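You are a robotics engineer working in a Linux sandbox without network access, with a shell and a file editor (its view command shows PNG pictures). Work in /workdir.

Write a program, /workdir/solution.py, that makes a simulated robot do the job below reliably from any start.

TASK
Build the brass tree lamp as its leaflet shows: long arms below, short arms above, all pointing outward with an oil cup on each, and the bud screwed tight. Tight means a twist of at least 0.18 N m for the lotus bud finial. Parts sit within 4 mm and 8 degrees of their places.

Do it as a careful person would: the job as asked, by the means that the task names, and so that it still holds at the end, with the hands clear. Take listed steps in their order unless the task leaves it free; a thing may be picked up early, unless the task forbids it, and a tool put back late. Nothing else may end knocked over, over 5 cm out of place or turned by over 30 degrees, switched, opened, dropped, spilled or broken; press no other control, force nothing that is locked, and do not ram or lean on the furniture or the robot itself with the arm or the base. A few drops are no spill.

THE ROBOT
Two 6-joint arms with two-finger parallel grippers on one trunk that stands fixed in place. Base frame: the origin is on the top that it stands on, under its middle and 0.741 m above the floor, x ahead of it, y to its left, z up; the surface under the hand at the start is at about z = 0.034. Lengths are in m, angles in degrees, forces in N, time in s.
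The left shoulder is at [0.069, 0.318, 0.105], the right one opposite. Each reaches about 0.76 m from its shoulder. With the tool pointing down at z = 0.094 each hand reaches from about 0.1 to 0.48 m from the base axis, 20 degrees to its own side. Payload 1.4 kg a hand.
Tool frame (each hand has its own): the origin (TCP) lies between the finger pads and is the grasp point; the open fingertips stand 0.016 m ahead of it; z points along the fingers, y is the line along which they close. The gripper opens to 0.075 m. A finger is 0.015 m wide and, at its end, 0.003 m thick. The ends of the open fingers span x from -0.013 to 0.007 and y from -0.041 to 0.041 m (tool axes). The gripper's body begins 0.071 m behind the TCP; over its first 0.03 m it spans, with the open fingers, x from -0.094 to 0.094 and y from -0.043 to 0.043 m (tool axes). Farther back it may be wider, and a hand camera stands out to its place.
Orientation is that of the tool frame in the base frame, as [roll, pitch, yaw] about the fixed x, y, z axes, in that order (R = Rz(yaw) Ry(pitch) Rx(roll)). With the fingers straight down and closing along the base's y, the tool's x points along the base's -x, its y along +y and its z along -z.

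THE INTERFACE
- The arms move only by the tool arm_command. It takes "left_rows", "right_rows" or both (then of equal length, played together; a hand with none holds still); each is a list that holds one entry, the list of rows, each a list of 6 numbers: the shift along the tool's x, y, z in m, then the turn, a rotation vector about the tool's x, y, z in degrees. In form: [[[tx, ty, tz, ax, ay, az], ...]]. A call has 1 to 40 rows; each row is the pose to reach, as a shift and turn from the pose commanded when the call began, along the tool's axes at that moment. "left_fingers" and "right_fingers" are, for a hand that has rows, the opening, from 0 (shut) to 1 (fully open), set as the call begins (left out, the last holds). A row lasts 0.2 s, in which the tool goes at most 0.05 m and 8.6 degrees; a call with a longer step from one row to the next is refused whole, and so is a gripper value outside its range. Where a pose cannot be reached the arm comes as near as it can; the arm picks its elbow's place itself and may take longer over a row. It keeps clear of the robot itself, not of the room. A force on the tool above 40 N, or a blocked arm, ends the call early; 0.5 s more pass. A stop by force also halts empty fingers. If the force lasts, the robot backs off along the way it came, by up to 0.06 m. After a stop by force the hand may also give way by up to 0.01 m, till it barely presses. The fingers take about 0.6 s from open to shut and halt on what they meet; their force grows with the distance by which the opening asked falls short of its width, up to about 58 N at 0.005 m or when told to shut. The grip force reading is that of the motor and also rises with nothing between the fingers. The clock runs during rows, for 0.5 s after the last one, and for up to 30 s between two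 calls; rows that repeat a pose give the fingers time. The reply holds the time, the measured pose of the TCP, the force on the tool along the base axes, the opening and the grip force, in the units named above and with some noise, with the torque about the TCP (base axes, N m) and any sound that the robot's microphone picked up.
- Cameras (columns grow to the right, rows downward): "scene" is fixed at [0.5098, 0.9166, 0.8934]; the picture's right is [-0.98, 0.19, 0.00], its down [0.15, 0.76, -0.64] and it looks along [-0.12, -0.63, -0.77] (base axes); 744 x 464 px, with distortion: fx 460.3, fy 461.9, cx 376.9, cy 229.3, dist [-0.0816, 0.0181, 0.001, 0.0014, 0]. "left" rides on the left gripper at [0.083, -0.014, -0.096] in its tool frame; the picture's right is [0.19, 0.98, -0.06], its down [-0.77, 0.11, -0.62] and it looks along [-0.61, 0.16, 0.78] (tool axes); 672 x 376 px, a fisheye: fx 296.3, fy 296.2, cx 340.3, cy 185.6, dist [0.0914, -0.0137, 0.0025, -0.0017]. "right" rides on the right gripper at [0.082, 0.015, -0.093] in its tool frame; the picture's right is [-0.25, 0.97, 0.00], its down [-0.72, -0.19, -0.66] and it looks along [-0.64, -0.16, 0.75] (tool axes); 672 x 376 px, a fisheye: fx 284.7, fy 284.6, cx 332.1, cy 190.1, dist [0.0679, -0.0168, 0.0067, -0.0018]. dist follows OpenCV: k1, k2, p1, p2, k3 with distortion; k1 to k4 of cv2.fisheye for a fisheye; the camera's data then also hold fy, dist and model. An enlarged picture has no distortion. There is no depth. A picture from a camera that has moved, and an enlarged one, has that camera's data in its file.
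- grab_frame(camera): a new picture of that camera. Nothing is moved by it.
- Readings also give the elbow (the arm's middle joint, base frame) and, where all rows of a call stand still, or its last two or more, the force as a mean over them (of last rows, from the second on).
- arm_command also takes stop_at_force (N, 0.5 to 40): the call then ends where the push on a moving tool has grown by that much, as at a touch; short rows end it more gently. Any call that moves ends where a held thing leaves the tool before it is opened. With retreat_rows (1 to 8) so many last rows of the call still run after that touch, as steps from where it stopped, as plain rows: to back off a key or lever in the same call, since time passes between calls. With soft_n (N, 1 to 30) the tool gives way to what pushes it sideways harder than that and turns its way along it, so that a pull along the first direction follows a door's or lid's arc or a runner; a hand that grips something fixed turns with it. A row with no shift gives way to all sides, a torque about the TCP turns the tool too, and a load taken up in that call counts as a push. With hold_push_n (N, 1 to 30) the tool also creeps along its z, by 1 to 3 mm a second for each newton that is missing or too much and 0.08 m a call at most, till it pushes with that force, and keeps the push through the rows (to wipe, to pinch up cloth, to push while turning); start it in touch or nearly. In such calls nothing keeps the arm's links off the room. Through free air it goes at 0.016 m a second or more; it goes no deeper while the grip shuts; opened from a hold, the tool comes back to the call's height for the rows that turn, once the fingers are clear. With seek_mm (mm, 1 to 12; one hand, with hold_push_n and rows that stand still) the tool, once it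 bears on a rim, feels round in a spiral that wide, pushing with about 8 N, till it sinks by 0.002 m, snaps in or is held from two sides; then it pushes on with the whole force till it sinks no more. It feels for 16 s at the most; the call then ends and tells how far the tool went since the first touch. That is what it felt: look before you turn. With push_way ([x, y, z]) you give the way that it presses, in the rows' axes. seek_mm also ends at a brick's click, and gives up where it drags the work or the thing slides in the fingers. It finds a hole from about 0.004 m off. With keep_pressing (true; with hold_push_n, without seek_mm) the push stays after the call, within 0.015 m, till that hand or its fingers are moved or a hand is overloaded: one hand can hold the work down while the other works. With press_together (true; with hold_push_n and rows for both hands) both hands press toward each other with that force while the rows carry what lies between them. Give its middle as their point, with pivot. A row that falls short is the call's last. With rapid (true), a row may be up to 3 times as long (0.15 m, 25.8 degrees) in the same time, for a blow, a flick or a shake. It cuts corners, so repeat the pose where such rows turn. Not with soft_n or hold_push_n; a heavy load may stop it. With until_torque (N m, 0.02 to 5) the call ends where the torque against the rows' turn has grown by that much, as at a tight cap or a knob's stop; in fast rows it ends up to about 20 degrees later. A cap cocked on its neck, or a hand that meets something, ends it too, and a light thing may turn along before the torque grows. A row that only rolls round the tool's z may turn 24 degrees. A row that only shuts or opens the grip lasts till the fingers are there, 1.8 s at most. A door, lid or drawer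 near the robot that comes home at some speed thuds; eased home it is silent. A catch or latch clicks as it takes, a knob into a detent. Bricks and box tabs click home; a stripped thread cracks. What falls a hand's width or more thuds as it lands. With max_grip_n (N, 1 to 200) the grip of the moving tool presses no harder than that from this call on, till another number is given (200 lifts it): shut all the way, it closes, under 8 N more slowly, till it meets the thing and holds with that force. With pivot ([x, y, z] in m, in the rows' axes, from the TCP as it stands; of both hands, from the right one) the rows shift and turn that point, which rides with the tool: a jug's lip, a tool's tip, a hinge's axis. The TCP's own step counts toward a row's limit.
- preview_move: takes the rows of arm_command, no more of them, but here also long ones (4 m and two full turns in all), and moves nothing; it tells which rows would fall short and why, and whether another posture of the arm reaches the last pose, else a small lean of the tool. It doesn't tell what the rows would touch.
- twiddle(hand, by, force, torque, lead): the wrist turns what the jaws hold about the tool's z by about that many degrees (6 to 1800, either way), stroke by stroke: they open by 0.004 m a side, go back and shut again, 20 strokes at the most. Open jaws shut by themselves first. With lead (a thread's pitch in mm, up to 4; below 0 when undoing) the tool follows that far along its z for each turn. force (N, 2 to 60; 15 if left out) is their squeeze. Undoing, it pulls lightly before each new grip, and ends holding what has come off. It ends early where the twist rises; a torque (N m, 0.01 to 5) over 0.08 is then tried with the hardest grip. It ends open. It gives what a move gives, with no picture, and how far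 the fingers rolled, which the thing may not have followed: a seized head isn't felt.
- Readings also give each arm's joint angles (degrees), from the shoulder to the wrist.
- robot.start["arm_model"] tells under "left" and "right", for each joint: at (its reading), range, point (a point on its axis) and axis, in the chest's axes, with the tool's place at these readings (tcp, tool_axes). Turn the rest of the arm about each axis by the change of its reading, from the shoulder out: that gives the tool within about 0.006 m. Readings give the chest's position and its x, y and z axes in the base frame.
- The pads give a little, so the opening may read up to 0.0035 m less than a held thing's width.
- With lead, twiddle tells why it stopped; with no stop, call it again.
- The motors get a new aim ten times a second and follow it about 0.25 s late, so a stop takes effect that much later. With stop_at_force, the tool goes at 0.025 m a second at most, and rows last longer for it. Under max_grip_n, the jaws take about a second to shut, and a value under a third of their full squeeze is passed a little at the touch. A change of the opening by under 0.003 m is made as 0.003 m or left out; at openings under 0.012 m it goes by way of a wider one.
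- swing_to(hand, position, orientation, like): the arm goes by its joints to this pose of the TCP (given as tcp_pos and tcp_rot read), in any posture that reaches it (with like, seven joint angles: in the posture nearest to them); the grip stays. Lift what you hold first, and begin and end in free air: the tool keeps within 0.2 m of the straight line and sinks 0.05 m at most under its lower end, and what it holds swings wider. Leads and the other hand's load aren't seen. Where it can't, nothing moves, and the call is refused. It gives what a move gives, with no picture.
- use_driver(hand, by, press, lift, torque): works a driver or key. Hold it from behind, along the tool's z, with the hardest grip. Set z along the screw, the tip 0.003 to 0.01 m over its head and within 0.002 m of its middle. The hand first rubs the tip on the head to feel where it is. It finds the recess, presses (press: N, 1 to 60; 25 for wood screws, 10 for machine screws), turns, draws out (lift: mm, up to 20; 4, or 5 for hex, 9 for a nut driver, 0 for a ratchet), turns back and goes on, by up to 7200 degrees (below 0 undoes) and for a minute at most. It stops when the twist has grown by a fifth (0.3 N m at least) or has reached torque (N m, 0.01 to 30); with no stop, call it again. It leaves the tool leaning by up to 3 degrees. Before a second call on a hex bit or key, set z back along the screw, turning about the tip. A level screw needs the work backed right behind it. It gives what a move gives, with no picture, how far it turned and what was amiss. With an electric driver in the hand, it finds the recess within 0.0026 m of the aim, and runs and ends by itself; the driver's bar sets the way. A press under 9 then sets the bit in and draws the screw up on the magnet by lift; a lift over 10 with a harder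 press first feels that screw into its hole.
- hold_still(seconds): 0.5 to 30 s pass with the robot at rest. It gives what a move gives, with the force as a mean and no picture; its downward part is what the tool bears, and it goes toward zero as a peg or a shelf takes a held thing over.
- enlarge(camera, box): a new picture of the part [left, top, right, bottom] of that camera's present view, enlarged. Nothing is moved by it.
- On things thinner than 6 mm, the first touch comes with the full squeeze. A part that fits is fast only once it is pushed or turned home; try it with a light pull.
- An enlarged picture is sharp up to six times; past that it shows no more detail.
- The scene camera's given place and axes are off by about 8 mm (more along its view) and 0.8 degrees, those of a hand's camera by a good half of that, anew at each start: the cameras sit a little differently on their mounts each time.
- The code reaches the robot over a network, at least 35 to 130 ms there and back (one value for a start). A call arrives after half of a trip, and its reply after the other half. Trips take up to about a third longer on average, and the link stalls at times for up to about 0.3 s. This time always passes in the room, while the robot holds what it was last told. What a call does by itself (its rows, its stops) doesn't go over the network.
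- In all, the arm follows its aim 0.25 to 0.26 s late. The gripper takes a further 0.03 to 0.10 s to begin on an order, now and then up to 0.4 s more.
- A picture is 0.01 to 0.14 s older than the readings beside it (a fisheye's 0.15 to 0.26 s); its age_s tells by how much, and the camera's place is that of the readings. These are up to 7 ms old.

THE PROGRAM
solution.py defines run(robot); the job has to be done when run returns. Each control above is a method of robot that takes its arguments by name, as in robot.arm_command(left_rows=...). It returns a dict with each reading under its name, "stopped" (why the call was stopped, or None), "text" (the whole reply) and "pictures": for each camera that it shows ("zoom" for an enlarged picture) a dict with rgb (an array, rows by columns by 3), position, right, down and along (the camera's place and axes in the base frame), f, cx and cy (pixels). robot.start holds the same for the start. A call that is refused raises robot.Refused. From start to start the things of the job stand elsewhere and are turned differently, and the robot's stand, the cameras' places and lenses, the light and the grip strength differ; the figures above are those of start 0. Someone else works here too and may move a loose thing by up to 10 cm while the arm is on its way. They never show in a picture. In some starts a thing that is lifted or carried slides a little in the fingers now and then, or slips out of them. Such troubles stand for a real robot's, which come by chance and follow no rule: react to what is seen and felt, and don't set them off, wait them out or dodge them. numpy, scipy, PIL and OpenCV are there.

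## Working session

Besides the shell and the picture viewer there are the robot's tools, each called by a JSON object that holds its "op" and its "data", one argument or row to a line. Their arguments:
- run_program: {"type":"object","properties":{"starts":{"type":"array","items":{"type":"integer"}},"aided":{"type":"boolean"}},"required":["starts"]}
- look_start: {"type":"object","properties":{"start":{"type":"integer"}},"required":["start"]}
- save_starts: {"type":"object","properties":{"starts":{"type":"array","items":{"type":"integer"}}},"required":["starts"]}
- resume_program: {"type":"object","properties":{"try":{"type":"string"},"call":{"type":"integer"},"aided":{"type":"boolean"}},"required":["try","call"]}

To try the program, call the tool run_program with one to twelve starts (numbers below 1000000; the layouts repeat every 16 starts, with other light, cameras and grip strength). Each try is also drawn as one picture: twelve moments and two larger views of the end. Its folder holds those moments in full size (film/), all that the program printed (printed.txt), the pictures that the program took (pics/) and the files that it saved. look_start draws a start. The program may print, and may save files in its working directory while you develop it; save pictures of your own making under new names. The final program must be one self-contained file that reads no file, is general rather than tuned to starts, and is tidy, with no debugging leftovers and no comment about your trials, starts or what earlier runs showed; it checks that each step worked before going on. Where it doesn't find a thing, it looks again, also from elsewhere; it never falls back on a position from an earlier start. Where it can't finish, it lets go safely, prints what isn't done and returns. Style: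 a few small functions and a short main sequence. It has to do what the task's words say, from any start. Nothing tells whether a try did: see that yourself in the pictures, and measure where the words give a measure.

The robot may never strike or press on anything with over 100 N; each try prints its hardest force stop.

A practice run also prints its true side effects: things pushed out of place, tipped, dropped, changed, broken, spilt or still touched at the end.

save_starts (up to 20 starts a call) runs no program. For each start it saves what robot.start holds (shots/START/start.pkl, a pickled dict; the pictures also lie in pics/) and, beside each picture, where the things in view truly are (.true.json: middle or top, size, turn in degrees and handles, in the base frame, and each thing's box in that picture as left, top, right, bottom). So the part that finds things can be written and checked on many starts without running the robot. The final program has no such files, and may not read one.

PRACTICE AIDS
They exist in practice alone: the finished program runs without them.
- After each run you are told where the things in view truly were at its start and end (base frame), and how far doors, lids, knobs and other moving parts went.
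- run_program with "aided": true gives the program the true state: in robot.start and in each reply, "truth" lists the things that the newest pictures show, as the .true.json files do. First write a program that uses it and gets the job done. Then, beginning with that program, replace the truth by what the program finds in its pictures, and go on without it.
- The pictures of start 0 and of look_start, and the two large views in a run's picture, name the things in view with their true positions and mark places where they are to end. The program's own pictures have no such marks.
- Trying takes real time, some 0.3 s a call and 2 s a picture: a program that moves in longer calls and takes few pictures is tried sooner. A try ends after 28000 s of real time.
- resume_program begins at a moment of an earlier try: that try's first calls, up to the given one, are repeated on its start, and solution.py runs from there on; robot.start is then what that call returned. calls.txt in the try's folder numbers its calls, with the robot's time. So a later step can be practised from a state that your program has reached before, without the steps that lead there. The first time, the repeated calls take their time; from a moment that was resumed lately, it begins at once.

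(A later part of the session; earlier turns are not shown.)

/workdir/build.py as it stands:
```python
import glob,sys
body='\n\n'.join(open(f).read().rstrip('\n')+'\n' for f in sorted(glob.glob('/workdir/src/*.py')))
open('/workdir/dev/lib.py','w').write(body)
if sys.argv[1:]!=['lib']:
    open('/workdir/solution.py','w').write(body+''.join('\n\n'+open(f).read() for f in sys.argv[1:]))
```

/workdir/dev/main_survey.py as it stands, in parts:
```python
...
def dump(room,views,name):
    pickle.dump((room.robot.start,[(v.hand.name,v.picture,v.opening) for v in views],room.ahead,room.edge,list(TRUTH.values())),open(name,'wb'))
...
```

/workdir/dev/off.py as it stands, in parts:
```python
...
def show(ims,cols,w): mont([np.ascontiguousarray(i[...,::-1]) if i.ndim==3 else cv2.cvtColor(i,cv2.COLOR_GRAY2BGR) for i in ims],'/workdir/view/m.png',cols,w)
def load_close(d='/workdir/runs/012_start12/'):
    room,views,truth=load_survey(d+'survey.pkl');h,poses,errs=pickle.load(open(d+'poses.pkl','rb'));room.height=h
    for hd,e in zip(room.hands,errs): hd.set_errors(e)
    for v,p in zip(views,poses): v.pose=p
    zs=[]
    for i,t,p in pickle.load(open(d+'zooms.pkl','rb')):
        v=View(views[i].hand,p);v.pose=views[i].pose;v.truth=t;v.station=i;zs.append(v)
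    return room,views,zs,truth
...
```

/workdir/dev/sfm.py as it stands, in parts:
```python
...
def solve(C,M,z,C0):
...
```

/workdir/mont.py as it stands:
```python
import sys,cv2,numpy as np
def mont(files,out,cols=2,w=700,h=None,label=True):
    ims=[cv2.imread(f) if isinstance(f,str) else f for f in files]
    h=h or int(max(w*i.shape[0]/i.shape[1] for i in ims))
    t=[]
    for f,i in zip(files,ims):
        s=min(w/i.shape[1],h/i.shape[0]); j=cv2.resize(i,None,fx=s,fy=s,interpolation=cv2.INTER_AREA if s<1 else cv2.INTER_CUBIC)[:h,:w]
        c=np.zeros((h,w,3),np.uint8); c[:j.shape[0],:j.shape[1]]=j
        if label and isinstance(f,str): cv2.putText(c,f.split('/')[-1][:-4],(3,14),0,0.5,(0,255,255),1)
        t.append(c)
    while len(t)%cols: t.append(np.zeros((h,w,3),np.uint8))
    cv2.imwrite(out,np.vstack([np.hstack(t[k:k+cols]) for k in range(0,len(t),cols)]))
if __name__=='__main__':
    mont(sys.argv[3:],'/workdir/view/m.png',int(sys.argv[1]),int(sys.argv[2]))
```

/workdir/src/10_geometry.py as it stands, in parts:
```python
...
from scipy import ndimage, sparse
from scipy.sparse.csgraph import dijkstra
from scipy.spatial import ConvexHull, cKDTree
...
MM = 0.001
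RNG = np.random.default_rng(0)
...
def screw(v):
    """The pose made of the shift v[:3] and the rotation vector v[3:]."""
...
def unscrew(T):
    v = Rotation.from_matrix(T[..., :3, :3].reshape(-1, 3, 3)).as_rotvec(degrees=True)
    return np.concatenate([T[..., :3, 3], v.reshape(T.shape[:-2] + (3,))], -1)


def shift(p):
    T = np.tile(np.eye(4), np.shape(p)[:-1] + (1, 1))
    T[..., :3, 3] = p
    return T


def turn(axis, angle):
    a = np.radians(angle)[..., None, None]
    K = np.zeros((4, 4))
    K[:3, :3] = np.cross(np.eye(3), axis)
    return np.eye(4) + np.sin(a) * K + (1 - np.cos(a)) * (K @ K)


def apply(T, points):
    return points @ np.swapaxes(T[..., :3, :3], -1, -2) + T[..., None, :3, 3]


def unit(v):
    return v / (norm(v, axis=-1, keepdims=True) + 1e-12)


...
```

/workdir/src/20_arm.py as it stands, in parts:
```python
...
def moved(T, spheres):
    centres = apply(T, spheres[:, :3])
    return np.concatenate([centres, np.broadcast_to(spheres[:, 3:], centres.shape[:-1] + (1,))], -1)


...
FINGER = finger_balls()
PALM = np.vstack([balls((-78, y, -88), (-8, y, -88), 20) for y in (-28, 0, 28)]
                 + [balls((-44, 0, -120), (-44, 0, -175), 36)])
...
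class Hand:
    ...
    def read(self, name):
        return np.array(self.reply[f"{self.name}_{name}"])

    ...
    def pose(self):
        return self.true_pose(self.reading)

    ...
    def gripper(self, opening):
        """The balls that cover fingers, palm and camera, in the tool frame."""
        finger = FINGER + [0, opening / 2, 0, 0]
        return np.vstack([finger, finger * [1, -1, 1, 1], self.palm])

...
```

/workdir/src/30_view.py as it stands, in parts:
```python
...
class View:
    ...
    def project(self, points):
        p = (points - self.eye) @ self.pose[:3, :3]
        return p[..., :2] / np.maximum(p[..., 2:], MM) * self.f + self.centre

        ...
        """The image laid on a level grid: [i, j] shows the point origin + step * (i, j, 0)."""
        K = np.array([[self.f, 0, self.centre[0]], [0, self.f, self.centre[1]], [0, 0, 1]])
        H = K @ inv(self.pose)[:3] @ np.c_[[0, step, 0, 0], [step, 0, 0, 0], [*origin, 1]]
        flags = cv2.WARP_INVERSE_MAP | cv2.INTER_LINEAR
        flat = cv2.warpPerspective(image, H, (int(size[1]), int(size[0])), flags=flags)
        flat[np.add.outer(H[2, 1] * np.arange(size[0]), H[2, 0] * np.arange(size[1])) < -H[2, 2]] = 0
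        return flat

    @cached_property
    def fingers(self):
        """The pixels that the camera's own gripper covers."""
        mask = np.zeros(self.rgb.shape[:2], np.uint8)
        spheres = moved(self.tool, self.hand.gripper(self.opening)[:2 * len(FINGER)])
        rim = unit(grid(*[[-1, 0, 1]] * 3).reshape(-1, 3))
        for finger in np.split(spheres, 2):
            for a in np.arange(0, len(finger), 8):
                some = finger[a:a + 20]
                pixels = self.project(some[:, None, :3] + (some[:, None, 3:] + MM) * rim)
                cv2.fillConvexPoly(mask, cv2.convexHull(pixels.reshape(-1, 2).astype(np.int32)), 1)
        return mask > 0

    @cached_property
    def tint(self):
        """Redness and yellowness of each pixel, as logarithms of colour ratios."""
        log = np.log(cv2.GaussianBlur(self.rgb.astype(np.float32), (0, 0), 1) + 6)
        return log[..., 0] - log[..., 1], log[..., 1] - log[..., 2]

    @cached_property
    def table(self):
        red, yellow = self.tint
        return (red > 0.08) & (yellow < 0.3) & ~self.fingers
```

View /workdir/view/m.png

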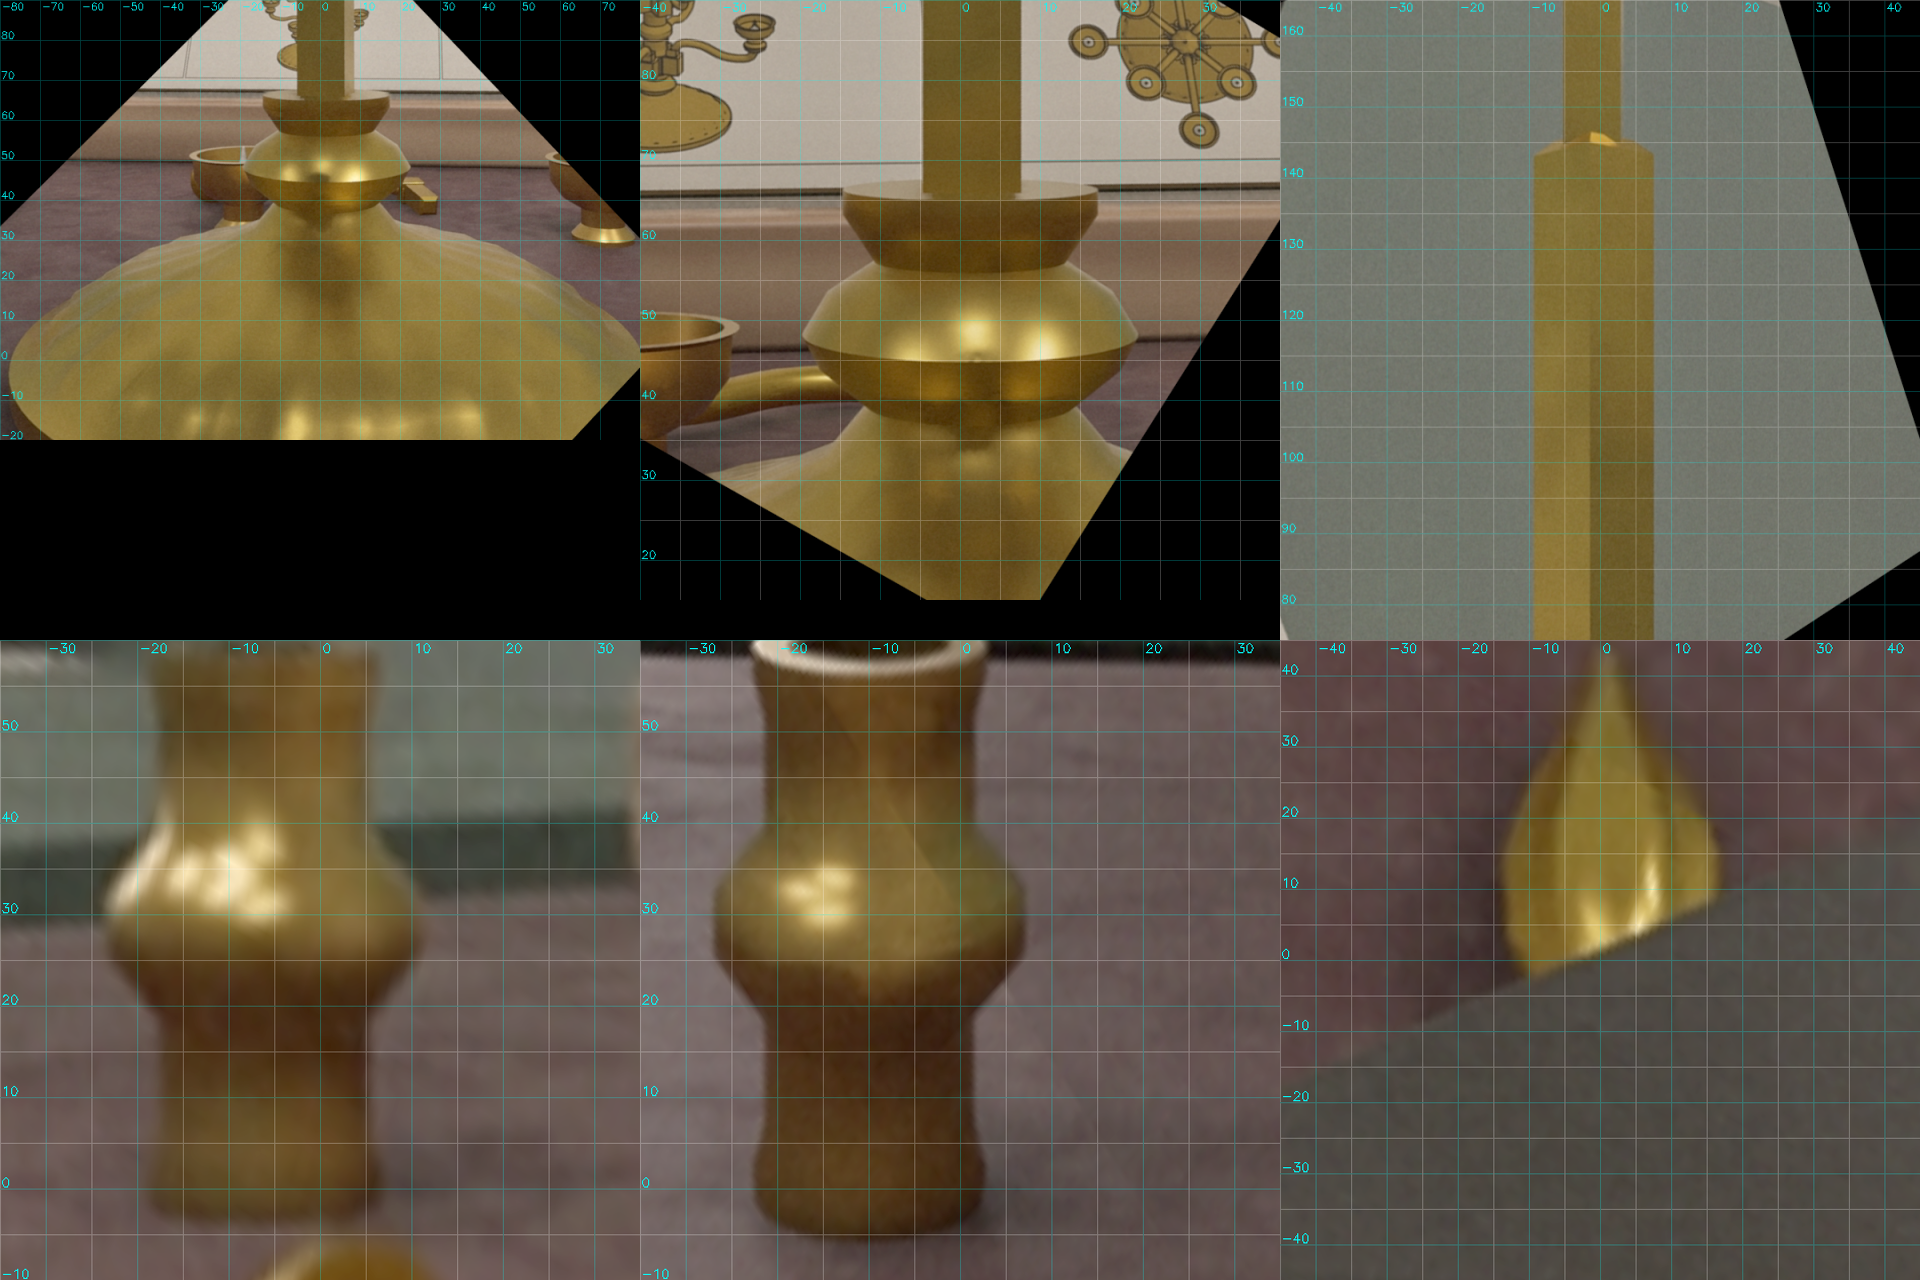

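```bash
cd /workdir && cat > src/50_shapes.py <<'E'
# ---------------------------------------------------------------- shapes, as rings of points in mm

def loft(outline, profile):
    """The outline, scaled and raised as each (scale, height) of the profile says."""
    return np.array([np.c_[np.multiply(outline, k), np.full(len(outline), z)] for k, z in profile])


def polygon(count, first=0):
    return turn(Z, first + np.arange(count) * 360 / count)[:, :2, 0]


ROUND, SQUARE = polygon(28), polygon(4, 45) / np.sqrt(2)


def slab(length, width, height, rounding):
    corners = [c * [length - 2 * rounding, width - 2 * rounding] + rounding * polygon(16, 90 * i)[:5]
               for i, c in enumerate(SQUARE)]
    return loft(np.vstack(corners), [(1, 0), (1, height)])


def tube(radius, way):
    curve = CubicSpline(np.linspace(0, 1, len(way)), [(x, 0, z) for x, z in way])
    return np.array([curve(t) + radius * polygon(16) @ [Y, np.cross(unit(curve(t, 1)), Y)]
                     for t in np.linspace(0, 1, 25)])


def refine(rows, step):
    """More rows between the given ones, so that no point moves more than a step between two."""
    return np.concatenate([np.linspace(a, b, int(norm(b - a, axis=-1).max() / step) + 2)
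                           for a, b in zip(rows, rows[1:])])


def faces(rings):
    """Outward normals of a loft's sides, and the normals of its rings."""
    after = np.roll(rings, -1, 1)
    sides = unit(np.cross(after[1:] - rings[:-1], rings[1:] - after[:-1]))
    lids = unit(np.cross(rings, after).sum(1))
    return sides, lids * np.sign(lids[0] @ (rings[1] - rings[0]).mean(0))


class Shape:
    """A body made of lofts. `drawn` lofts only add edges; `filling` ones only add volume."""

    def __init__(self, lofts, drawn=(), filling=()):
        edges, self.solids, skin = [], [], []
        for rings in (MM * rings for rings in [*lofts, *drawn]):
            sides, lids = faces(rings)
            capped = np.concatenate([0 * sides[:1] - lids[0], sides, 0 * sides[:1] + lids[-1]])
            edges += [np.stack([rings, np.roll(rings, -1, 1), capped[:-1], capped[1:]], 2),
                      np.stack([rings[:-1], rings[1:], np.roll(sides, 1, 1), sides], 2)]
        self.edges = np.concatenate([e.reshape(-1, 4, 3) for e in edges])
        for rings in (MM * rings for rings in [*lofts, *filling]):
            (sides, lids), centres = faces(rings), rings.mean(1, keepdims=True)
            normals = np.concatenate([sides, -lids[:-1, None], lids[1:, None]], 1)
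            anchors = np.concatenate([rings[:-1], centres[:-1], centres[1:]], 1)
            self.solids.append((normals, (normals * anchors).sum(-1)))
            closed = refine(np.concatenate([0 * rings[:1] + centres[0], rings,
                                            0 * rings[:1] + centres[-1]]), 1.5 * MM).swapaxes(0, 1)
            skin.append(refine(np.concatenate([closed, closed[:1]]), 1.5 * MM).reshape(-1, 3))
        self.skin = thin(np.vstack(skin), 1.5 * MM)

    def resize(self, factor):
        self.edges[:, :2] *= factor
        self.skin *= factor
        self.solids = [(normals, offsets * factor) for normals, offsets in self.solids]

    def hides(self, points, eye):
        """Whether the body lies between each point and the eye."""
        hidden = np.zeros(len(points), bool)
        for normals, offsets in self.solids:
            depth, rate = offsets[..., None] - 0.2 * MM - normals @ points.T, normals @ (eye - points).T
            way = depth / (rate + 1e-15)
            enter, leave = np.where(rate < 0, way, 0).max(1), np.where(rate < 0, 1, way).min(1)
            hidden |= (enter < leave).any(0)
        return hidden

    def outline(self, eye, step):
        """Points a step apart on the edges that show to an eye, the ways square to those edges
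        and to the line of sight, and which of the points lie on the silhouette."""
        a, b, left, right = self.edges.swapaxes(0, 1)
        seen = [(normal * (eye - a)).sum(1) > 0 for normal in (left, right)]
        rim = seen[0] != seen[1]
        lengths = norm(b - a, axis=1) * (rim | seen[0] & ((left * right).sum(1) < 0.8))
        marks = np.arange(step / 2, lengths.sum() - step / 4, step)
        i = np.searchsorted(np.cumsum(lengths), marks)
        points = b[i] + (a - b)[i] * ((np.cumsum(lengths)[i] - marks) / lengths[i])[:, None]
        return points, unit((b - a)[i]), rim[i]


def cross_shape(length, hub, bore, socket):
    height, half, tip = 22.0, 8.2, length / 2
    lobe = np.vstack([[(hub / 2, -half)], [tip - 2, 2 - half] + 2 * polygon(16, -90)[:5]])
    lobe = np.vstack([lobe, lobe[::-1] * [1, -1], [(hub / 2, hub / 2)]])
    quarters = turn(Z, [0, 90, 180, 270])[:, :2, :2]
    holes = [bore * SQUARE] + [8.5 * SQUARE + socket * R[:, 0] for R in quarters]
    outlines = [np.vstack([lobe @ R.T for R in quarters])] + [hole[::-1] for hole in holes]
    return Shape([], [loft(outline, [(1, 0), (1, height)]) for outline in outlines],
                 [slab(length, 2 * half, height, 2), slab(2 * half, length, height, 2),
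                  loft(SQUARE, [(hub, 0), (hub, height)])])


def arm_shape(reach, way):
    tenon, collar, plate, pin = 8.0, 10.0, 10.5, 3.5
    return Shape([loft(SQUARE, [(5.5, -20.5), (tenon, -18.8), (tenon, 0), (collar, 0), (collar, 8.5)]),
                  tube(4.0, way),
                  loft(ROUND, [(4.5, 21.5), (plate, 26.5), (plate, SEAT), (pin, SEAT), (pin, 35.0),
                               (1.0, 41.5)]) + reach * X])


SEAT = 29.5


def make_shapes():
    return {
        "foot": Shape([
            loft(polygon(64), [(75.0, 0), (75.0, 4.0), (66.0, 10.0), (45.0, 23.0), (21.0, 31.5)]),
            loft(ROUND, [(21.0, 31.5), (13.0, 39.0), (21.0, 48.0), (17.5, 53.0), (12.0, 57.0),
                         (16.0, 63.0), (16.0, 66.0)]),
            loft(SQUARE, [(12.0, 66.0), (12.0, 144.0), (8.5, 146.0)]),
            loft(polygon(4) / np.sqrt(2), [(8.0, 146.0), (8.0, 166.5), (5.5, 168.0)]),
            loft(ROUND, [(2.7, 168.0), (2.7, 182.0), (1.8, 184.0)])]),
        "large cross": cross_shape(54.5, 21.7, 12.7, 18.8),
        "small cross": cross_shape(50.0, 17.6, 8.9, 16.7),
        "long arm": arm_shape(88.5, [(0.5, 6), (8, 17.0), (24, 20.0), (45, 12.0), (65, 9.0), (82, 13.0), (88.0, 23)]),
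        "short arm": arm_shape(54.5, [(1.0, 6), (6, 14.8), (16, 19.3), (27, 13.8), (38, 8.3), (49, 11.3), (54.0, 23)]),
        "cup": Shape([loft(ROUND, [(12.0, 0), (12.0, 2.0), (8.2, 6.5), (8.2, 13.5), (15.5, 17.0), (20.5, 23.0),
                                   (20.7, 30.5), (22.0, 32.0)])],
                     [loft(ROUND[::-1], [(19.0, 24), (19.0, 32.0)])]),
        "spacer": Shape([loft(ROUND, [(12.7, 0), (12.7, 3.0), (11.6, 6.0), (11.6, 20.0), (17.0, 27.0), (17.0, 31.0),
                                      (11.6, 38.0), (11.6, 52.0), (12.7, 55.0), (12.7, 58.0)])],
                        [loft(ROUND[::-1], [(9.2, 0), (9.2, 58.0)])]),
        "bud": Shape([loft(ROUND, [(9.0, 0), (9.0, 14.0), (6.5, 18.0), (8.0, 23.0), (13.0, 31.0), (15.0, 41.0),
                                   (11.0, 51.0), (5.0, 60.0), (0.8, 72.0)])],
                     [loft(ROUND[::-1], [(3.0, 0), (3.0, 10)])]),
        "large block": Shape([slab(178.0, 128.0, 22.0, 3)]),
        "small block": Shape([slab(178.0, 92.0, 22.0, 3)]),
    }
E
cat > src/55_fit.py <<'E'
# ---------------------------------------------------------------- fitting shapes to pictures

class Thing:
    def __init__(self, kind, shape, pose):
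        self.kind, self.shape, self.pose = kind, shape, pose
        self.quality = 0.0

    @property
    def skin(self):
        return apply(self.pose, self.shape.skin)

    def hides(self, points, eye):
        local = apply(inv(self.pose), np.vstack([eye, points]))
        low, high = self.shape.skin.min(0), self.shape.skin.max(0)
        near = behind(np.r_[(low + high) / 2, norm(high - low) / 2][None], local[1:], local[0])
        near[near] = self.shape.hides(local[1:][near], local[0])
        return near

    def outline(self, view, others):
        """What the view should show of the thing's edges: points, directions, silhouette flags."""
        eye = apply(inv(self.pose), view.eye[None])[0]
        step = max(0.6 * MM, 3 * norm(eye) / view.f, np.ptp(self.shape.skin) / 150)
        points, ways, rim = self.shape.outline(eye, step)
        placed = apply(self.pose, points)
        keep = view.shows(placed)
        for thing in {self, *others}:
            keep[keep] = ~thing.hides(placed[keep], view.eye)
        return points[keep], ways[keep], rim[keep]


def behind(spheres, points, eye):
    """Whether any of the spheres meets the line from each point to the eye."""
    rays, centres = points - eye, spheres[:, :3] - eye
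    length = norm(rays, axis=1)
    along = centres @ rays.T / length
    stop = np.clip(along, 0, length)
    return ((centres**2).sum(1)[:, None] - 2 * stop * along + stop**2 < spheres[:, 3:]**2).any(0)


def on_screen(view, pose, points, ways):
    """Pixels of edge points, and the unit normals of the edges there."""
    pixels = view.project(apply(pose, points))
    along = view.project(apply(pose, points + 0.1 * MM * ways)) - pixels
    return pixels, unit(along[:, ::-1] * [1, -1])


def search(thing, views, spread, others):
    """Try poses round the thing's own, ever closer round the best, against the edges and the brass."""
    start, best = thing.pose, np.zeros((1, len(spread)))
    reach = max(norm(apply(screw(s), thing.shape.skin) - thing.shape.skin, axis=1).max() for s in spread)
    for share in (1, 0.5, 0.25, 0.12, 0.06):
        tries = np.vstack([best, RNG.choice(best, 700) + share * RNG.normal(size=(700, len(spread)))])
        poses, score, count = start @ screw(tries @ spread), 0, 1
        for view in views:
            outline = thing.outline(view, others)
            points, ways, rim = (a[::len(a) // 90 + 1] for a in outline)
            normals = on_screen(view, thing.pose, points, ways)[1]
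            slack = max(2, (0.6 * share * reach + 0.3 * MM) * view.f / norm(view.eye - start[:3, 3]))
            edge, brass = view.distances(view.project(apply(poses, points)), normals)
            score += ((1 - edge / slack).clip(0)**2 + rim * (1 - np.abs(brass) / slack).clip(0)
                      - (brass / slack).clip(0, 1)).sum(1)
            count += len(points)
        best = tries[np.argsort(0.004 * (tries**2).sum(1) - score / count)[:12]]
        thing.pose = start @ screw(best[0] @ spread)


def edge_equations(thing, view, pose, outline, slack):
    """Weighted misses of an outline from the edges, their slopes by the thing's pose, by its
    size and by the camera's pose, and how well each point is met."""
    points, ways, _ = outline
    relative = inv(pose) @ thing.pose
    pixels, normals = on_screen(view, view.pose @ relative, points, ways)
    miss, found = view.nearest_edges(pixels, normals)
    p = apply(relative, points)
    push = np.c_[normals, -(normals * p[:, :2]).sum(1) / p[:, 2]] * view.f / p[:, 2:]
    own = push @ relative[:3, :3]
    slopes = np.c_[own, np.radians(np.cross(points, own)), (points * own).sum(1),
                   -push, -np.radians(np.cross(p, push))]
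    blur = np.hypot(0.6, 0.12 * MM * view.f / p[:, 2])
    weight = found / (1 + (miss / (slack * blur))**2) / (2.5 * blur)
    return slopes * weight[:, None], miss * weight, found & (np.abs(miss) < 2 * blur)


def fit(spreads, views, others=(), sizes=1e-6):
    """Move things till their outlines lie on the edges in the views. `spreads` gives each thing
    the moves, as rows of screws, by which it may well be off. The cameras after the first may be
    off a little, too. Gives the factor by which the things look larger than their shapes."""
    things, poses = list(spreads), [view.pose for view in views]
    starts, others = [thing.pose for thing in things], [*others, *things]
    for thing in things:
        search(thing, views, spreads[thing], others)
    camera = np.diag([0.7 * MM] * 3 + [0.12] * 3)
    basis = block_diag(*spreads.values(), [[sizes]], 0 * camera, *[camera] * len(views[1:]))
    state = np.zeros(len(basis))
    state[:-1 - 6 * len(views)] = np.concatenate(
        [np.linalg.lstsq(spreads[t].T, unscrew(inv(T) @ t.pose))[0] for t, T in zip(things, starts)])
    for round_, slack in enumerate((4, 3, 2.5, 2, 1.5, 1.5, 1.2, 1.2)):
        if round_ % 4 == 0:
            outlines = [[thing.outline(view, others) for view in views] for thing in things]
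        A, b, size = np.eye(len(state)), -state, 6 * len(things)
        for i, thing in enumerate(things):
            met = []
            for j, view in enumerate(views):
                points, ways, rim = outlines[i][j]
                grown = points * (1 + state @ basis[:, size]), ways, rim
                slopes, miss, good = edge_equations(thing, view, poses[j], grown, slack)
                J = slopes @ basis[:, np.r_[6 * i:6 * i + 6, size, size + 1 + 6 * j + np.arange(6)]].T
                A, b, met = A + J.T @ J, b + J.T @ miss, [*met, *good]
            thing.quality = np.sum(met) / (len(met) + 10)
        state = state + np.linalg.solve(A, b)
        moves = screw(np.delete(state @ basis, size).reshape(-1, 6))
        for thing, start, move in zip(things, starts, moves):
            thing.pose = start @ move
        poses = [view.pose @ move for view, move in zip(views, moves[len(things):])]
    return 1 + state @ basis[:, size]
E
python3 - <<'E'
p='src/10_geometry.py';s=open(p).read()
s=s.replace("from scipy.sparse.csgraph","from scipy.interpolate import CubicSpline\nfrom scipy.linalg import block_diag\nfrom scipy.sparse.csgraph")
s+='''

def thin(points, step):
    """One of the points for each cube of that size."""
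    return points[np.unique(np.round(points / step) @ [1, 1e4, 1e8], return_index=True)[1]]
'''
open(p,'w').write(s)
p='src/30_view.py';s=open(p).read()
s+='''
    @cached_property
    def brass(self):
        return self.tint[1] > 0.5

    def pixel(self, image, pixels):
        """The image's values at the pixels; beyond its border, those of the border."""
        x, y = np.moveaxis(np.clip(pixels + 0.5, 0, np.array(self.rgb.shape[1::-1]) - 1).astype(int), -1, 0)
        return image[y, x]

    def shows(self, points):
        """Whether each point is in the picture, with no part of the robot in front of it."""
        valid = cv2.erode(self.rgb.max(2), np.ones((9, 9)), borderValue=0) > 0
        spheres = moved(self.tool, self.hand.gripper(self.opening)[:2 * len(FINGER) + len(PALM)])
        return self.pixel(valid, self.project(points)) & ~behind(spheres, points, self.eye)

    @cached_property
    def edges(self):
        """The picture's edge points, to a fraction of a pixel, and twice their normals' angles."""
        image = cv2.GaussianBlur(self.rgb.astype(np.float32), (0, 0), 1.1)
        square = ((cv2.Scharr(image, -1, 1, 0) + 1j * cv2.Scharr(image, -1, 0, 1))**2).sum(2)
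        strength = np.sqrt(np.abs(square))
        y, x = np.nonzero(strength > 2.5 * np.median(strength[::5, ::5]) + 5)
        top, way = strength[y, x], np.sqrt(square[y, x]) / strength[y, x]
        before, after = (ndimage.map_coordinates(strength, [y + k * way.imag, x + k * way.real], order=1)
                         for k in (-1, 1))
        peak = (top > before) & (top >= after)
        spots = (x + 1j * y + way * (before - after) / (before + after - 2 * top - 1e-6) / 2)[peak]
        return np.c_[spots.real, spots.imag], np.angle(square[y, x][peak])

    @cached_property
    def edge_tree(self):
        spots, angles = self.edges
        return cKDTree(np.c_[spots, 6 * np.cos(angles), 6 * np.sin(angles)])

    def nearest_edges(self, pixels, normals):
        """How far along each normal a like edge lies, and whether there is one."""
        spots, angles = self.edges
        own = 2 * np.arctan2(normals[:, 1], normals[:, 0])
        i = self.edge_tree.query(np.c_[pixels, 6 * np.cos(own), 6 * np.sin(own)])[1]
        miss = ((spots[i] - pixels) * normals).sum(1)
        return miss, (norm(spots[i] - pixels, axis=1) < np.abs(miss) + 2) & (np.cos(angles[i] - own) > 0.7)

    @cached_property
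    def distance_maps(self):
        spots, angles = self.edges
        x, y = np.clip(spots + 0.5, 0, np.array(self.rgb.shape[1::-1]) - 1).astype(int).T
        maps = np.ones((8, *self.rgb.shape[:2]), np.uint8)
        for k, image in enumerate(maps):
            alike = np.cos(angles - k * np.pi / 4) > 0.75
            image[y[alike], x[alike]] = 0
            image[:] = np.minimum(2 * cv2.distanceTransform(image, cv2.DIST_L2, 3), 255)
        inside, outside = (cv2.distanceTransform(m.astype(np.uint8), cv2.DIST_L2, 3)
                           for m in (self.brass, ~self.brass))
        return maps, np.clip(outside - inside, -100, 100).astype(np.int8)

    def distances(self, pixels, normals):
        """Pixels to the nearest edge with about that normal, and to the brass (below 0 on it)."""
        maps, brass = self.distance_maps
        k = np.round(np.arctan2(normals[:, 1], normals[:, 0]) * 8 / np.pi).astype(int) % 8
        x, y = np.moveaxis(np.clip(pixels + 0.5, 0, np.array(self.rgb.shape[1::-1]) - 1).astype(int), -1, 0)
        return maps[k, y, x] / 2, brass[y, x]
'''
open(p,'w').write(s)
E
cat >> dev/off.py <<'E'
def overlay(v,things,others=(),crop=True,size=400,gain=0.75):
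    P=[];C=[]
    for t in things:
        o=t.outline(v,[*others,*things])
        if not len(o[0]): continue
        good=edge_equations(t,v,v.pose,o,1)[2];P.append(v.project(apply(t.pose,o[0])));C.append(good)
    im=(255*(v.rgb/255.)**gain).astype(np.uint8)
    if not P: return cv2.resize(im,(size,size))
    P=np.vstack(P);C=np.concatenate(C);c=(P.min(0)+P.max(0))/2;half=np.ptp(P,axis=0).max()*.6+8
    if not crop: c=np.array(im.shape[1::-1])/2;half=c.max()
    k=size/2/half;M=np.array([[k,0,size/2-k*c[0]],[0,k,size/2-k*c[1]]]);im=cv2.warpAffine(im,M,(size,size),flags=cv2.INTER_CUBIC)
    for p,g in zip(P*k+M[:,2],C): cv2.circle(im,(int(p[0]*16),int(p[1]*16)),12,(0,255,0) if g else (255,0,0),-1,cv2.LINE_AA,4)
    return im
E
python3 build.py lib; cd dev; cat > t_fit.py <<'E'
from off import *
room,views,zs,truth=load_close();h=room.height
t=time.time();S=make_shapes();print('shapes',time.time()-t,{k:len(s.skin) for k,s in S.items()})
for s in S.values(): s.resize(.967)
def at(x,y,yaw,z=0): return shift([x,y,h+z])@turn(Z,yaw)
init={'lamp foot':('foot',at(.357,-.124,-91)),'large cross':('large cross',at(.196,-.004,71)),'small cross':('small cross',at(.146,-.156,-99)),
'oil cup':('cup',at(.476,-.072,0)),'short lamp arm':('short arm',at(.245,-.128,155,.005)@turn(X,86)),'long lamp arm':('long arm',at(.299,.008,17,.005)@turn(X,86))}
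c=[v.truth['centre'] for v in zs if v.truth['name']=='oil cup'][0];init['oil cup']=('cup',at(c[0]-.005,c[1]-.003,0))
ims=[];out={}
for name,(kind,T) in init.items():
    th=Thing(kind,S[kind],T);vs=[v for v in zs if v.truth['name']==name]
    for sp in ([3*MM]*3+[4]*3,[MM]*3+[2]*3):
        t=time.time();k=fit({th:np.diag(sp)},vs,sizes=1e-6);print(kind,len(vs),round(time.time()-t,2),round(th.quality,2),unscrew(inv(T)@th.pose)*[1e3,1e3,1e3,1,1,1])
    out[name]=th.pose;ims+=[overlay(v,[th],size=380) for v in (vs[:2] if kind!='foot' else [zs[k] for k in (4,14,32,48,13)])]
pickle.dump(out,open('close_poses.pkl','wb'))
show(ims,5,380)
E
python3 t_fit.py
```

```text
shapes 0.04765462875366211 {'foot': 21758, 'large cross': 4610, 'small cross': 4274, 'long arm': 2387, 'short arm': 2012, 'cup': 2546, 'spacer': 2890, 'bud': 2146, 'large block': 26346, 'small block': 19970}
foot 40 7.4 0.59 [ 1.38  1.24 -0.52  0.08 -0.   -0.72]
foot 40 4.69 0.6 [ 1.44  1.2  -0.48  0.07 -0.03 -0.72]
large cross 6 1.05 0.88 [ 0.24 -1.19 -0.16 -0.07 -0.01 -0.24]
large cross 6 0.68 0.88 [ 0.24 -1.19 -0.16 -0.07 -0.01 -0.24]
small cross 6 1.02 0.9 [ 0.13  0.91 -0.37 -0.01 -0.1  -0.61]
small cross 6 0.63 0.89 [ 0.13  0.91 -0.38 -0.01 -0.1  -0.62]
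cup 5 0.77 0.47 [-0.12 -0.32 -1.88  0.8   0.05 -0.43]
cup 5 0.5 0.45 [ 0.05 -0.5  -1.92  0.86  0.12  0.15]
short arm 6 1.0 0.59 [-0.73  0.45 -4.5  -0.27  0.06  3.37]
short arm 6 0.61 0.6 [-0.68  0.44 -4.57 -0.14  0.03  3.46]
long arm 6 0.95 0.59 [-0.46 -0.56 -0.8   0.22 -0.06  2.15]
long arm 6 0.62 0.55 [-0.36 -0.7  -0.56  0.26  0.16  2.12]
```

View /workdir/view/m.png

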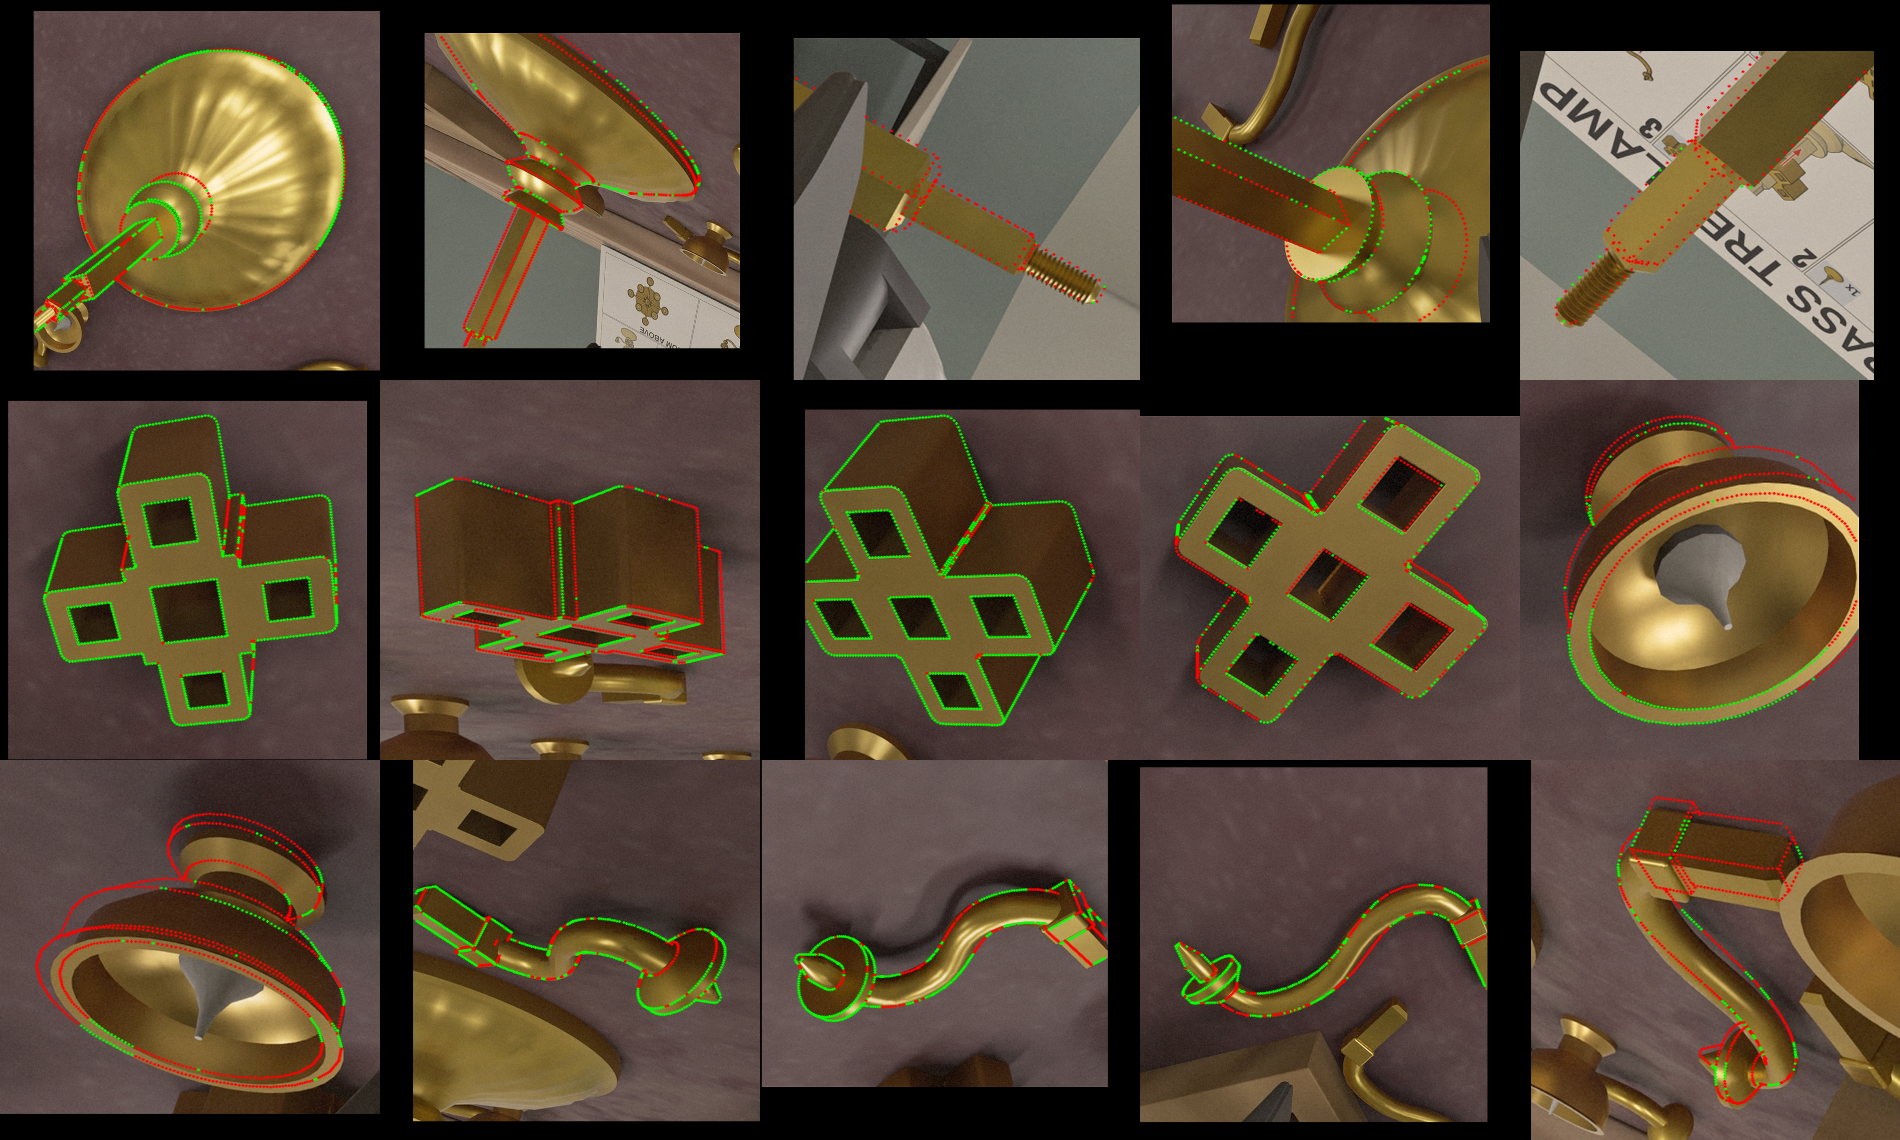

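```bash
cd /workdir && python3 - <<'E'
p='src/50_shapes.py';s=open(p).read()
s=s.replace('''        "long arm": arm_shape(88.5, [(0.5, 6), (8, 17.0), (24, 20.0), (45, 12.0), (65, 9.0), (82, 13.0), (88.0, 23)]),
        "short arm": arm_shape(54.5, [(1.0, 6), (6, 14.8), (16, 19.3), (27, 13.8), (38, 8.3), (49, 11.3), (54.0, 23)]),
''','''        "long arm": arm_shape(88.5, [(0.5, 6), (5.0, 14.5), (15.0, 19.5), (29.0, 19.0), (45.0, 12.0),
                                     (61.0, 9.0), (75.0, 10.5), (84.0, 15.0), (88.0, 23)]),
        "short arm": arm_shape(54.5, [(1.0, 6), (4.5, 13.0), (11.0, 18.3), (19.0, 19.0), (27.0, 13.8),
                                      (35.0, 9.0), (44.0, 9.0), (51.0, 14.0), (54.0, 23)]),
''')
s=s.replace("(8.2, 6.5), (8.2, 13.5), (15.5, 17.0), (20.5, 23.0),\n                                   (20.7, 30.5), (22.0, 32.0)])","(8.0, 5.5), (8.0, 12.0), (15.0, 15.5), (20.0, 22.0),\n                                   (20.0, 28.5), (21.2, 30.0)])").replace("[(19.0, 24), (19.0, 32.0)]","[(18.0, 24), (18.5, 30.0)]")
open(p,'w').write(s)
p='dev/off.py';s=open(p).read()
s=s.replace("def overlay(","""_ee=lib.edge_equations
def ee(thing,view,pose,*a):
    view.fitted=pose;return _ee(thing,view,pose,*a)
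lib.edge_equations=ee
def overlay(""").replace("good=edge_equations(t,v,v.pose,o,1)[2];P.append(v.project(apply(t.pose,o[0])))","fp=getattr(v,'fitted',v.pose);good=_ee(t,v,fp,o,1)[2];P.append(v.project(apply(v.pose@inv(fp)@t.pose,o[0])))")
open(p,'w').write(s)
E
cat > dev/shapefit.py <<'E'
"""optimise the float literals of src/50_shapes.py. jobs: list of (kind, pose, spread, views, scale)"""
from off import *
import re
def shapefit(jobs,iters=10,write=True,only=None):
    src=open('/workdir/src/50_shapes.py').read();a=src.index('def cross_shape');head,tail=src[:a],src[a:]
    ms=list(re.finditer(r'(?<![\w.])\d+\.\d+',tail));p0=np.array([float(m.group()) for m in ms]);p=p0.copy()
    def text(p,f='%.5f'):
        it=iter(p);return re.sub(r'(?<![\w.])\d+\.\d+',lambda m:f%next(it),tail)
    def build(p):
        g=dict(vars(lib));exec(text(p),g);return g['make_shapes']()
    S=build(p);D=[]
    for k in range(len(p)):
        S2=build(p+.01*np.eye(len(p))[k]);D.append({n:(S2[n].edges[:,:2]-S[n].edges[:,:2])/.01 for n in S})
    free=np.array([only is None or all(np.abs(d[n]).max()==0 for n in S if n not in only) for d in D])
    D={n:np.array([d[n] for d in D])*free[:,None,None,None] for n in S}
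    things=[Thing(k,None,T) for k,T,*_ in jobs];cams=[[v.pose for v in j[3]] for j in jobs]
    for it in range(iters):
        A=np.eye(len(p))/2**2;b=(p0-p)/2**2;back=[];msg=[];built={}
        for th,(kind,T0,spread,vs,sc),cs in zip(things,jobs,cams):
            if sc not in built:
                built[sc]=build(p)
                for s in built[sc].values(): s.resize(sc)
            th.shape=built[sc][kind];n=len(p)+len(spread)+6*len(vs);H=np.zeros((n,n));g=np.zeros(n);met=[]
            k=len(p)+np.arange(len(spread));H[k,k]=1;g[k]=-np.linalg.lstsq(spread.T,unscrew(inv(T0)@th.pose))[0]
            cs_=np.array([.35*MM]*3+[.06]*3)
            for j,v in enumerate(vs):
                k=len(p)+len(spread)+6*j+np.arange(6);H[k,k]+=1;g[k]-=unscrew(inv(v.pose)@cs[j])/cs_
                o=th.outline(v,[])
                if not len(o[0]): continue
                sl,miss,good=edge_equations(th,v,cs[j],o,max(1.5,6-it));met+=list(good)
                ea,eb=th.shape.edges[:,0],th.shape.edges[:,1];da,db=cdist(o[0],ea),cdist(o[0],eb);i=(da+db-norm(eb-ea,axis=1)).argmin(1);f=(da/(da+db+1e-12))[np.arange(len(i)),i][:,None]
                dp=(D[kind][:,i,0]*(1-f)+D[kind][:,i,1]*f)*sc
                J=np.zeros((len(miss),n));J[:,:len(p)]=(dp*sl[:,:3]).sum(-1).T;J[:,len(p):len(p)+len(spread)]=sl[:,:6]@spread.T;J[:,k]=sl[:,7:]*cs_
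                H+=J.T@J;g+=J.T@miss
            m=len(p);K=np.linalg.solve(H[m:,m:],np.c_[H[m:,:m],g[m:]]);A+=H[:m,:m]-H[:m,m:]@K[:,:m];b+=g[:m]-H[:m,m:]@K[:,m];back.append(K);msg.append(np.mean(met))
        d=np.linalg.solve(A,b);p=p+d
        for th,job,cs,K in zip(things,jobs,cams,back):
            x=K[:,-1]-K[:,:-1]@d;ns=len(job[2]);th.pose=th.pose@screw(x[:ns]@job[2])
            for j in range(len(cs)): cs[j]=cs[j]@screw(x[ns+6*j:ns+6*j+6]*cs_);job[3][j].fitted=cs[j]
        if it%3==0 or it==iters-1: print(it,np.array(msg),np.abs(d).max().round(2))
    if write: open('/workdir/src/50_shapes.py','w').write(head+text(p,'%.1f'))
    return things,text(p,'%.2f')
E
python3 build.py lib; cd dev; cat > t_shape.py <<'E'
from shapefit import *
room,views,zs,truth=load_close();h=room.height;P=pickle.load(open('close_poses.pkl','rb'))
K={'lamp foot':'foot','oil cup':'cup','short lamp arm':'short arm','long lamp arm':'long arm'};jobs=[]
for name,T in P.items():
    kind=K.get(name,name)
    if 'arm' not in kind: T[2,3]=h-.0003
    jobs.append((kind,T,np.diag([2*MM]*3+[3]*3) if 'arm' in kind else np.diag([2*MM,2*MM,.15*MM,1,1,3]),[v for v in zs if v.truth['name']==name],.967))
things,txt=shapefit(jobs,14);print(txt)
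ims=[]
for th,j in zip(things,jobs):
    if 'cross' not in th.kind: ims+=[overlay(v,[th],size=380) for v in (j[3][:3] if th.kind!='foot' else [zs[k] for k in (4,14,32,48,13,10)])]
show(ims,5,380)
E
python3 t_shape.py
```

```text
0 [0.4  0.38 0.64 0.19 0.48 0.32] 1.46
3 [0.68 0.89 0.89 0.59 0.69 0.64] 0.84
6 [0.73 0.88 0.9  0.74 0.74 0.79] 0.36
9 [0.74 0.88 0.9  0.89 0.78 0.8 ] 0.38
12 [0.74 0.88 0.9  0.92 0.83 0.8 ] 0.15
13 [0.74 0.88 0.9  0.92 0.84 0.8 ] 0.32
def cross_shape(length, hub, bore, socket):
    height, half, tip = 21.94, 8.21, length / 2
    lobe = np.vstack([[(hub / 2, -half)], [tip - 2, 2 - half] + 2 * polygon(16, -90)[:5]])
    lobe = np.vstack([lobe, lobe[::-1] * [1, -1], [(hub / 2, hub / 2)]])
    quarters = turn(Z, [0, 90, 180, 270])[:, :2, :2]
    holes = [bore * SQUARE] + [8.48 * SQUARE + socket * R[:, 0] for R in quarters]
    outlines = [np.vstack([lobe @ R.T for R in quarters])] + [hole[::-1] for hole in holes]
    return Shape([], [loft(outline, [(1, 0), (1, height)]) for outline in outlines],
                 [slab(length, 2 * half, height, 2), slab(2 * half, length, height, 2),
                  loft(SQUARE, [(hub, 0), (hub, height)])])


def arm_shape(reach, way):
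    tenon, collar, plate, pin = 8.06, 9.90, 10.49, 3.51
    return Shape([loft(SQUARE, [(4.98, -21.00), (tenon, -19.48), (tenon, 0), (collar, 0), (collar, 8.81)]),
                  tube(4.18, way),
                  loft(ROUND, [(3.79, 19.91), (plate, 24.99), (plate, SEAT), (pin, SEAT), (pin, 34.45),
                               (0.99, 40.06)]) + reach * X])


SEAT = 28.08


def make_shapes():
    return {
        "foot": Shape([
            loft(polygon(64), [(74.04, 0), (75.17, 3.47), (66.80, 10.54), (46.62, 22.13), (20.68, 32.27)]),
            loft(ROUND, [(20.12, 30.79), (13.16, 39.40), (21.09, 48.34), (19.07, 51.58), (11.95, 57.32),
                         (15.97, 63.22), (16.07, 66.33)]),
            loft(SQUARE, [(12.01, 66.34), (12.02, 143.24), (8.06, 145.28)]),
            loft(polygon(4) / np.sqrt(2), [(8.03, 144.21), (8.06, 168.03), (5.67, 169.24)]),
            loft(ROUND, [(2.93, 168.20), (2.93, 181.84), (1.99, 184.27)])]),
        "large cross": cross_shape(54.47, 21.81, 12.76, 19.02),
        "small cross": cross_shape(50.02, 17.01, 8.81, 16.81),
        "long arm": arm_shape(88.06, [(0.52, 6), (5.87, 14.86), (13.86, 18.23), (30.28, 18.02), (45.99, 11.13),
                                     (59.28, 7.51), (75.59, 8.78), (83.61, 14.12), (87.96, 23)]),
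        "short arm": arm_shape(54.08, [(0.51, 6), (5.14, 12.98), (11.02, 17.99), (19.20, 18.36), (25.81, 13.80),
                                      (33.89, 8.02), (44.49, 8.25), (50.52, 12.34), (53.71, 23)]),
        "cup": Shape([loft(ROUND, [(11.47, 0), (11.52, 2.05), (8.01, 6.09), (8.03, 12.10), (14.95, 15.98), (19.45, 21.92),
                                   (21.07, 30.59), (21.30, 31.07)])],
                     [loft(ROUND[::-1], [(18.00, 24), (18.50, 30.00)])]),
        "spacer": Shape([loft(ROUND, [(12.70, 0), (12.70, 3.00), (11.60, 6.00), (11.60, 20.00), (17.00, 27.00), (17.00, 31.00),
                                      (11.60, 38.00), (11.60, 52.00), (12.70, 55.00), (12.70, 58.00)])],
                        [loft(ROUND[::-1], [(9.20, 0), (9.20, 58.00)])]),
        "bud": Shape([loft(ROUND, [(9.00, 0), (9.00, 14.00), (6.50, 18.00), (8.00, 23.00), (13.00, 31.00), (15.00, 41.00),
                                   (11.00, 51.00), (5.00, 60.00), (0.80, 72.00)])],
                     [loft(ROUND[::-1], [(3.00, 0), (3.00, 10)])]),
        "large block": Shape([slab(178.00, 128.00, 22.00, 3)]),
        "small block": Shape([slab(178.00, 92.00, 22.00, 3)]),
    }
```

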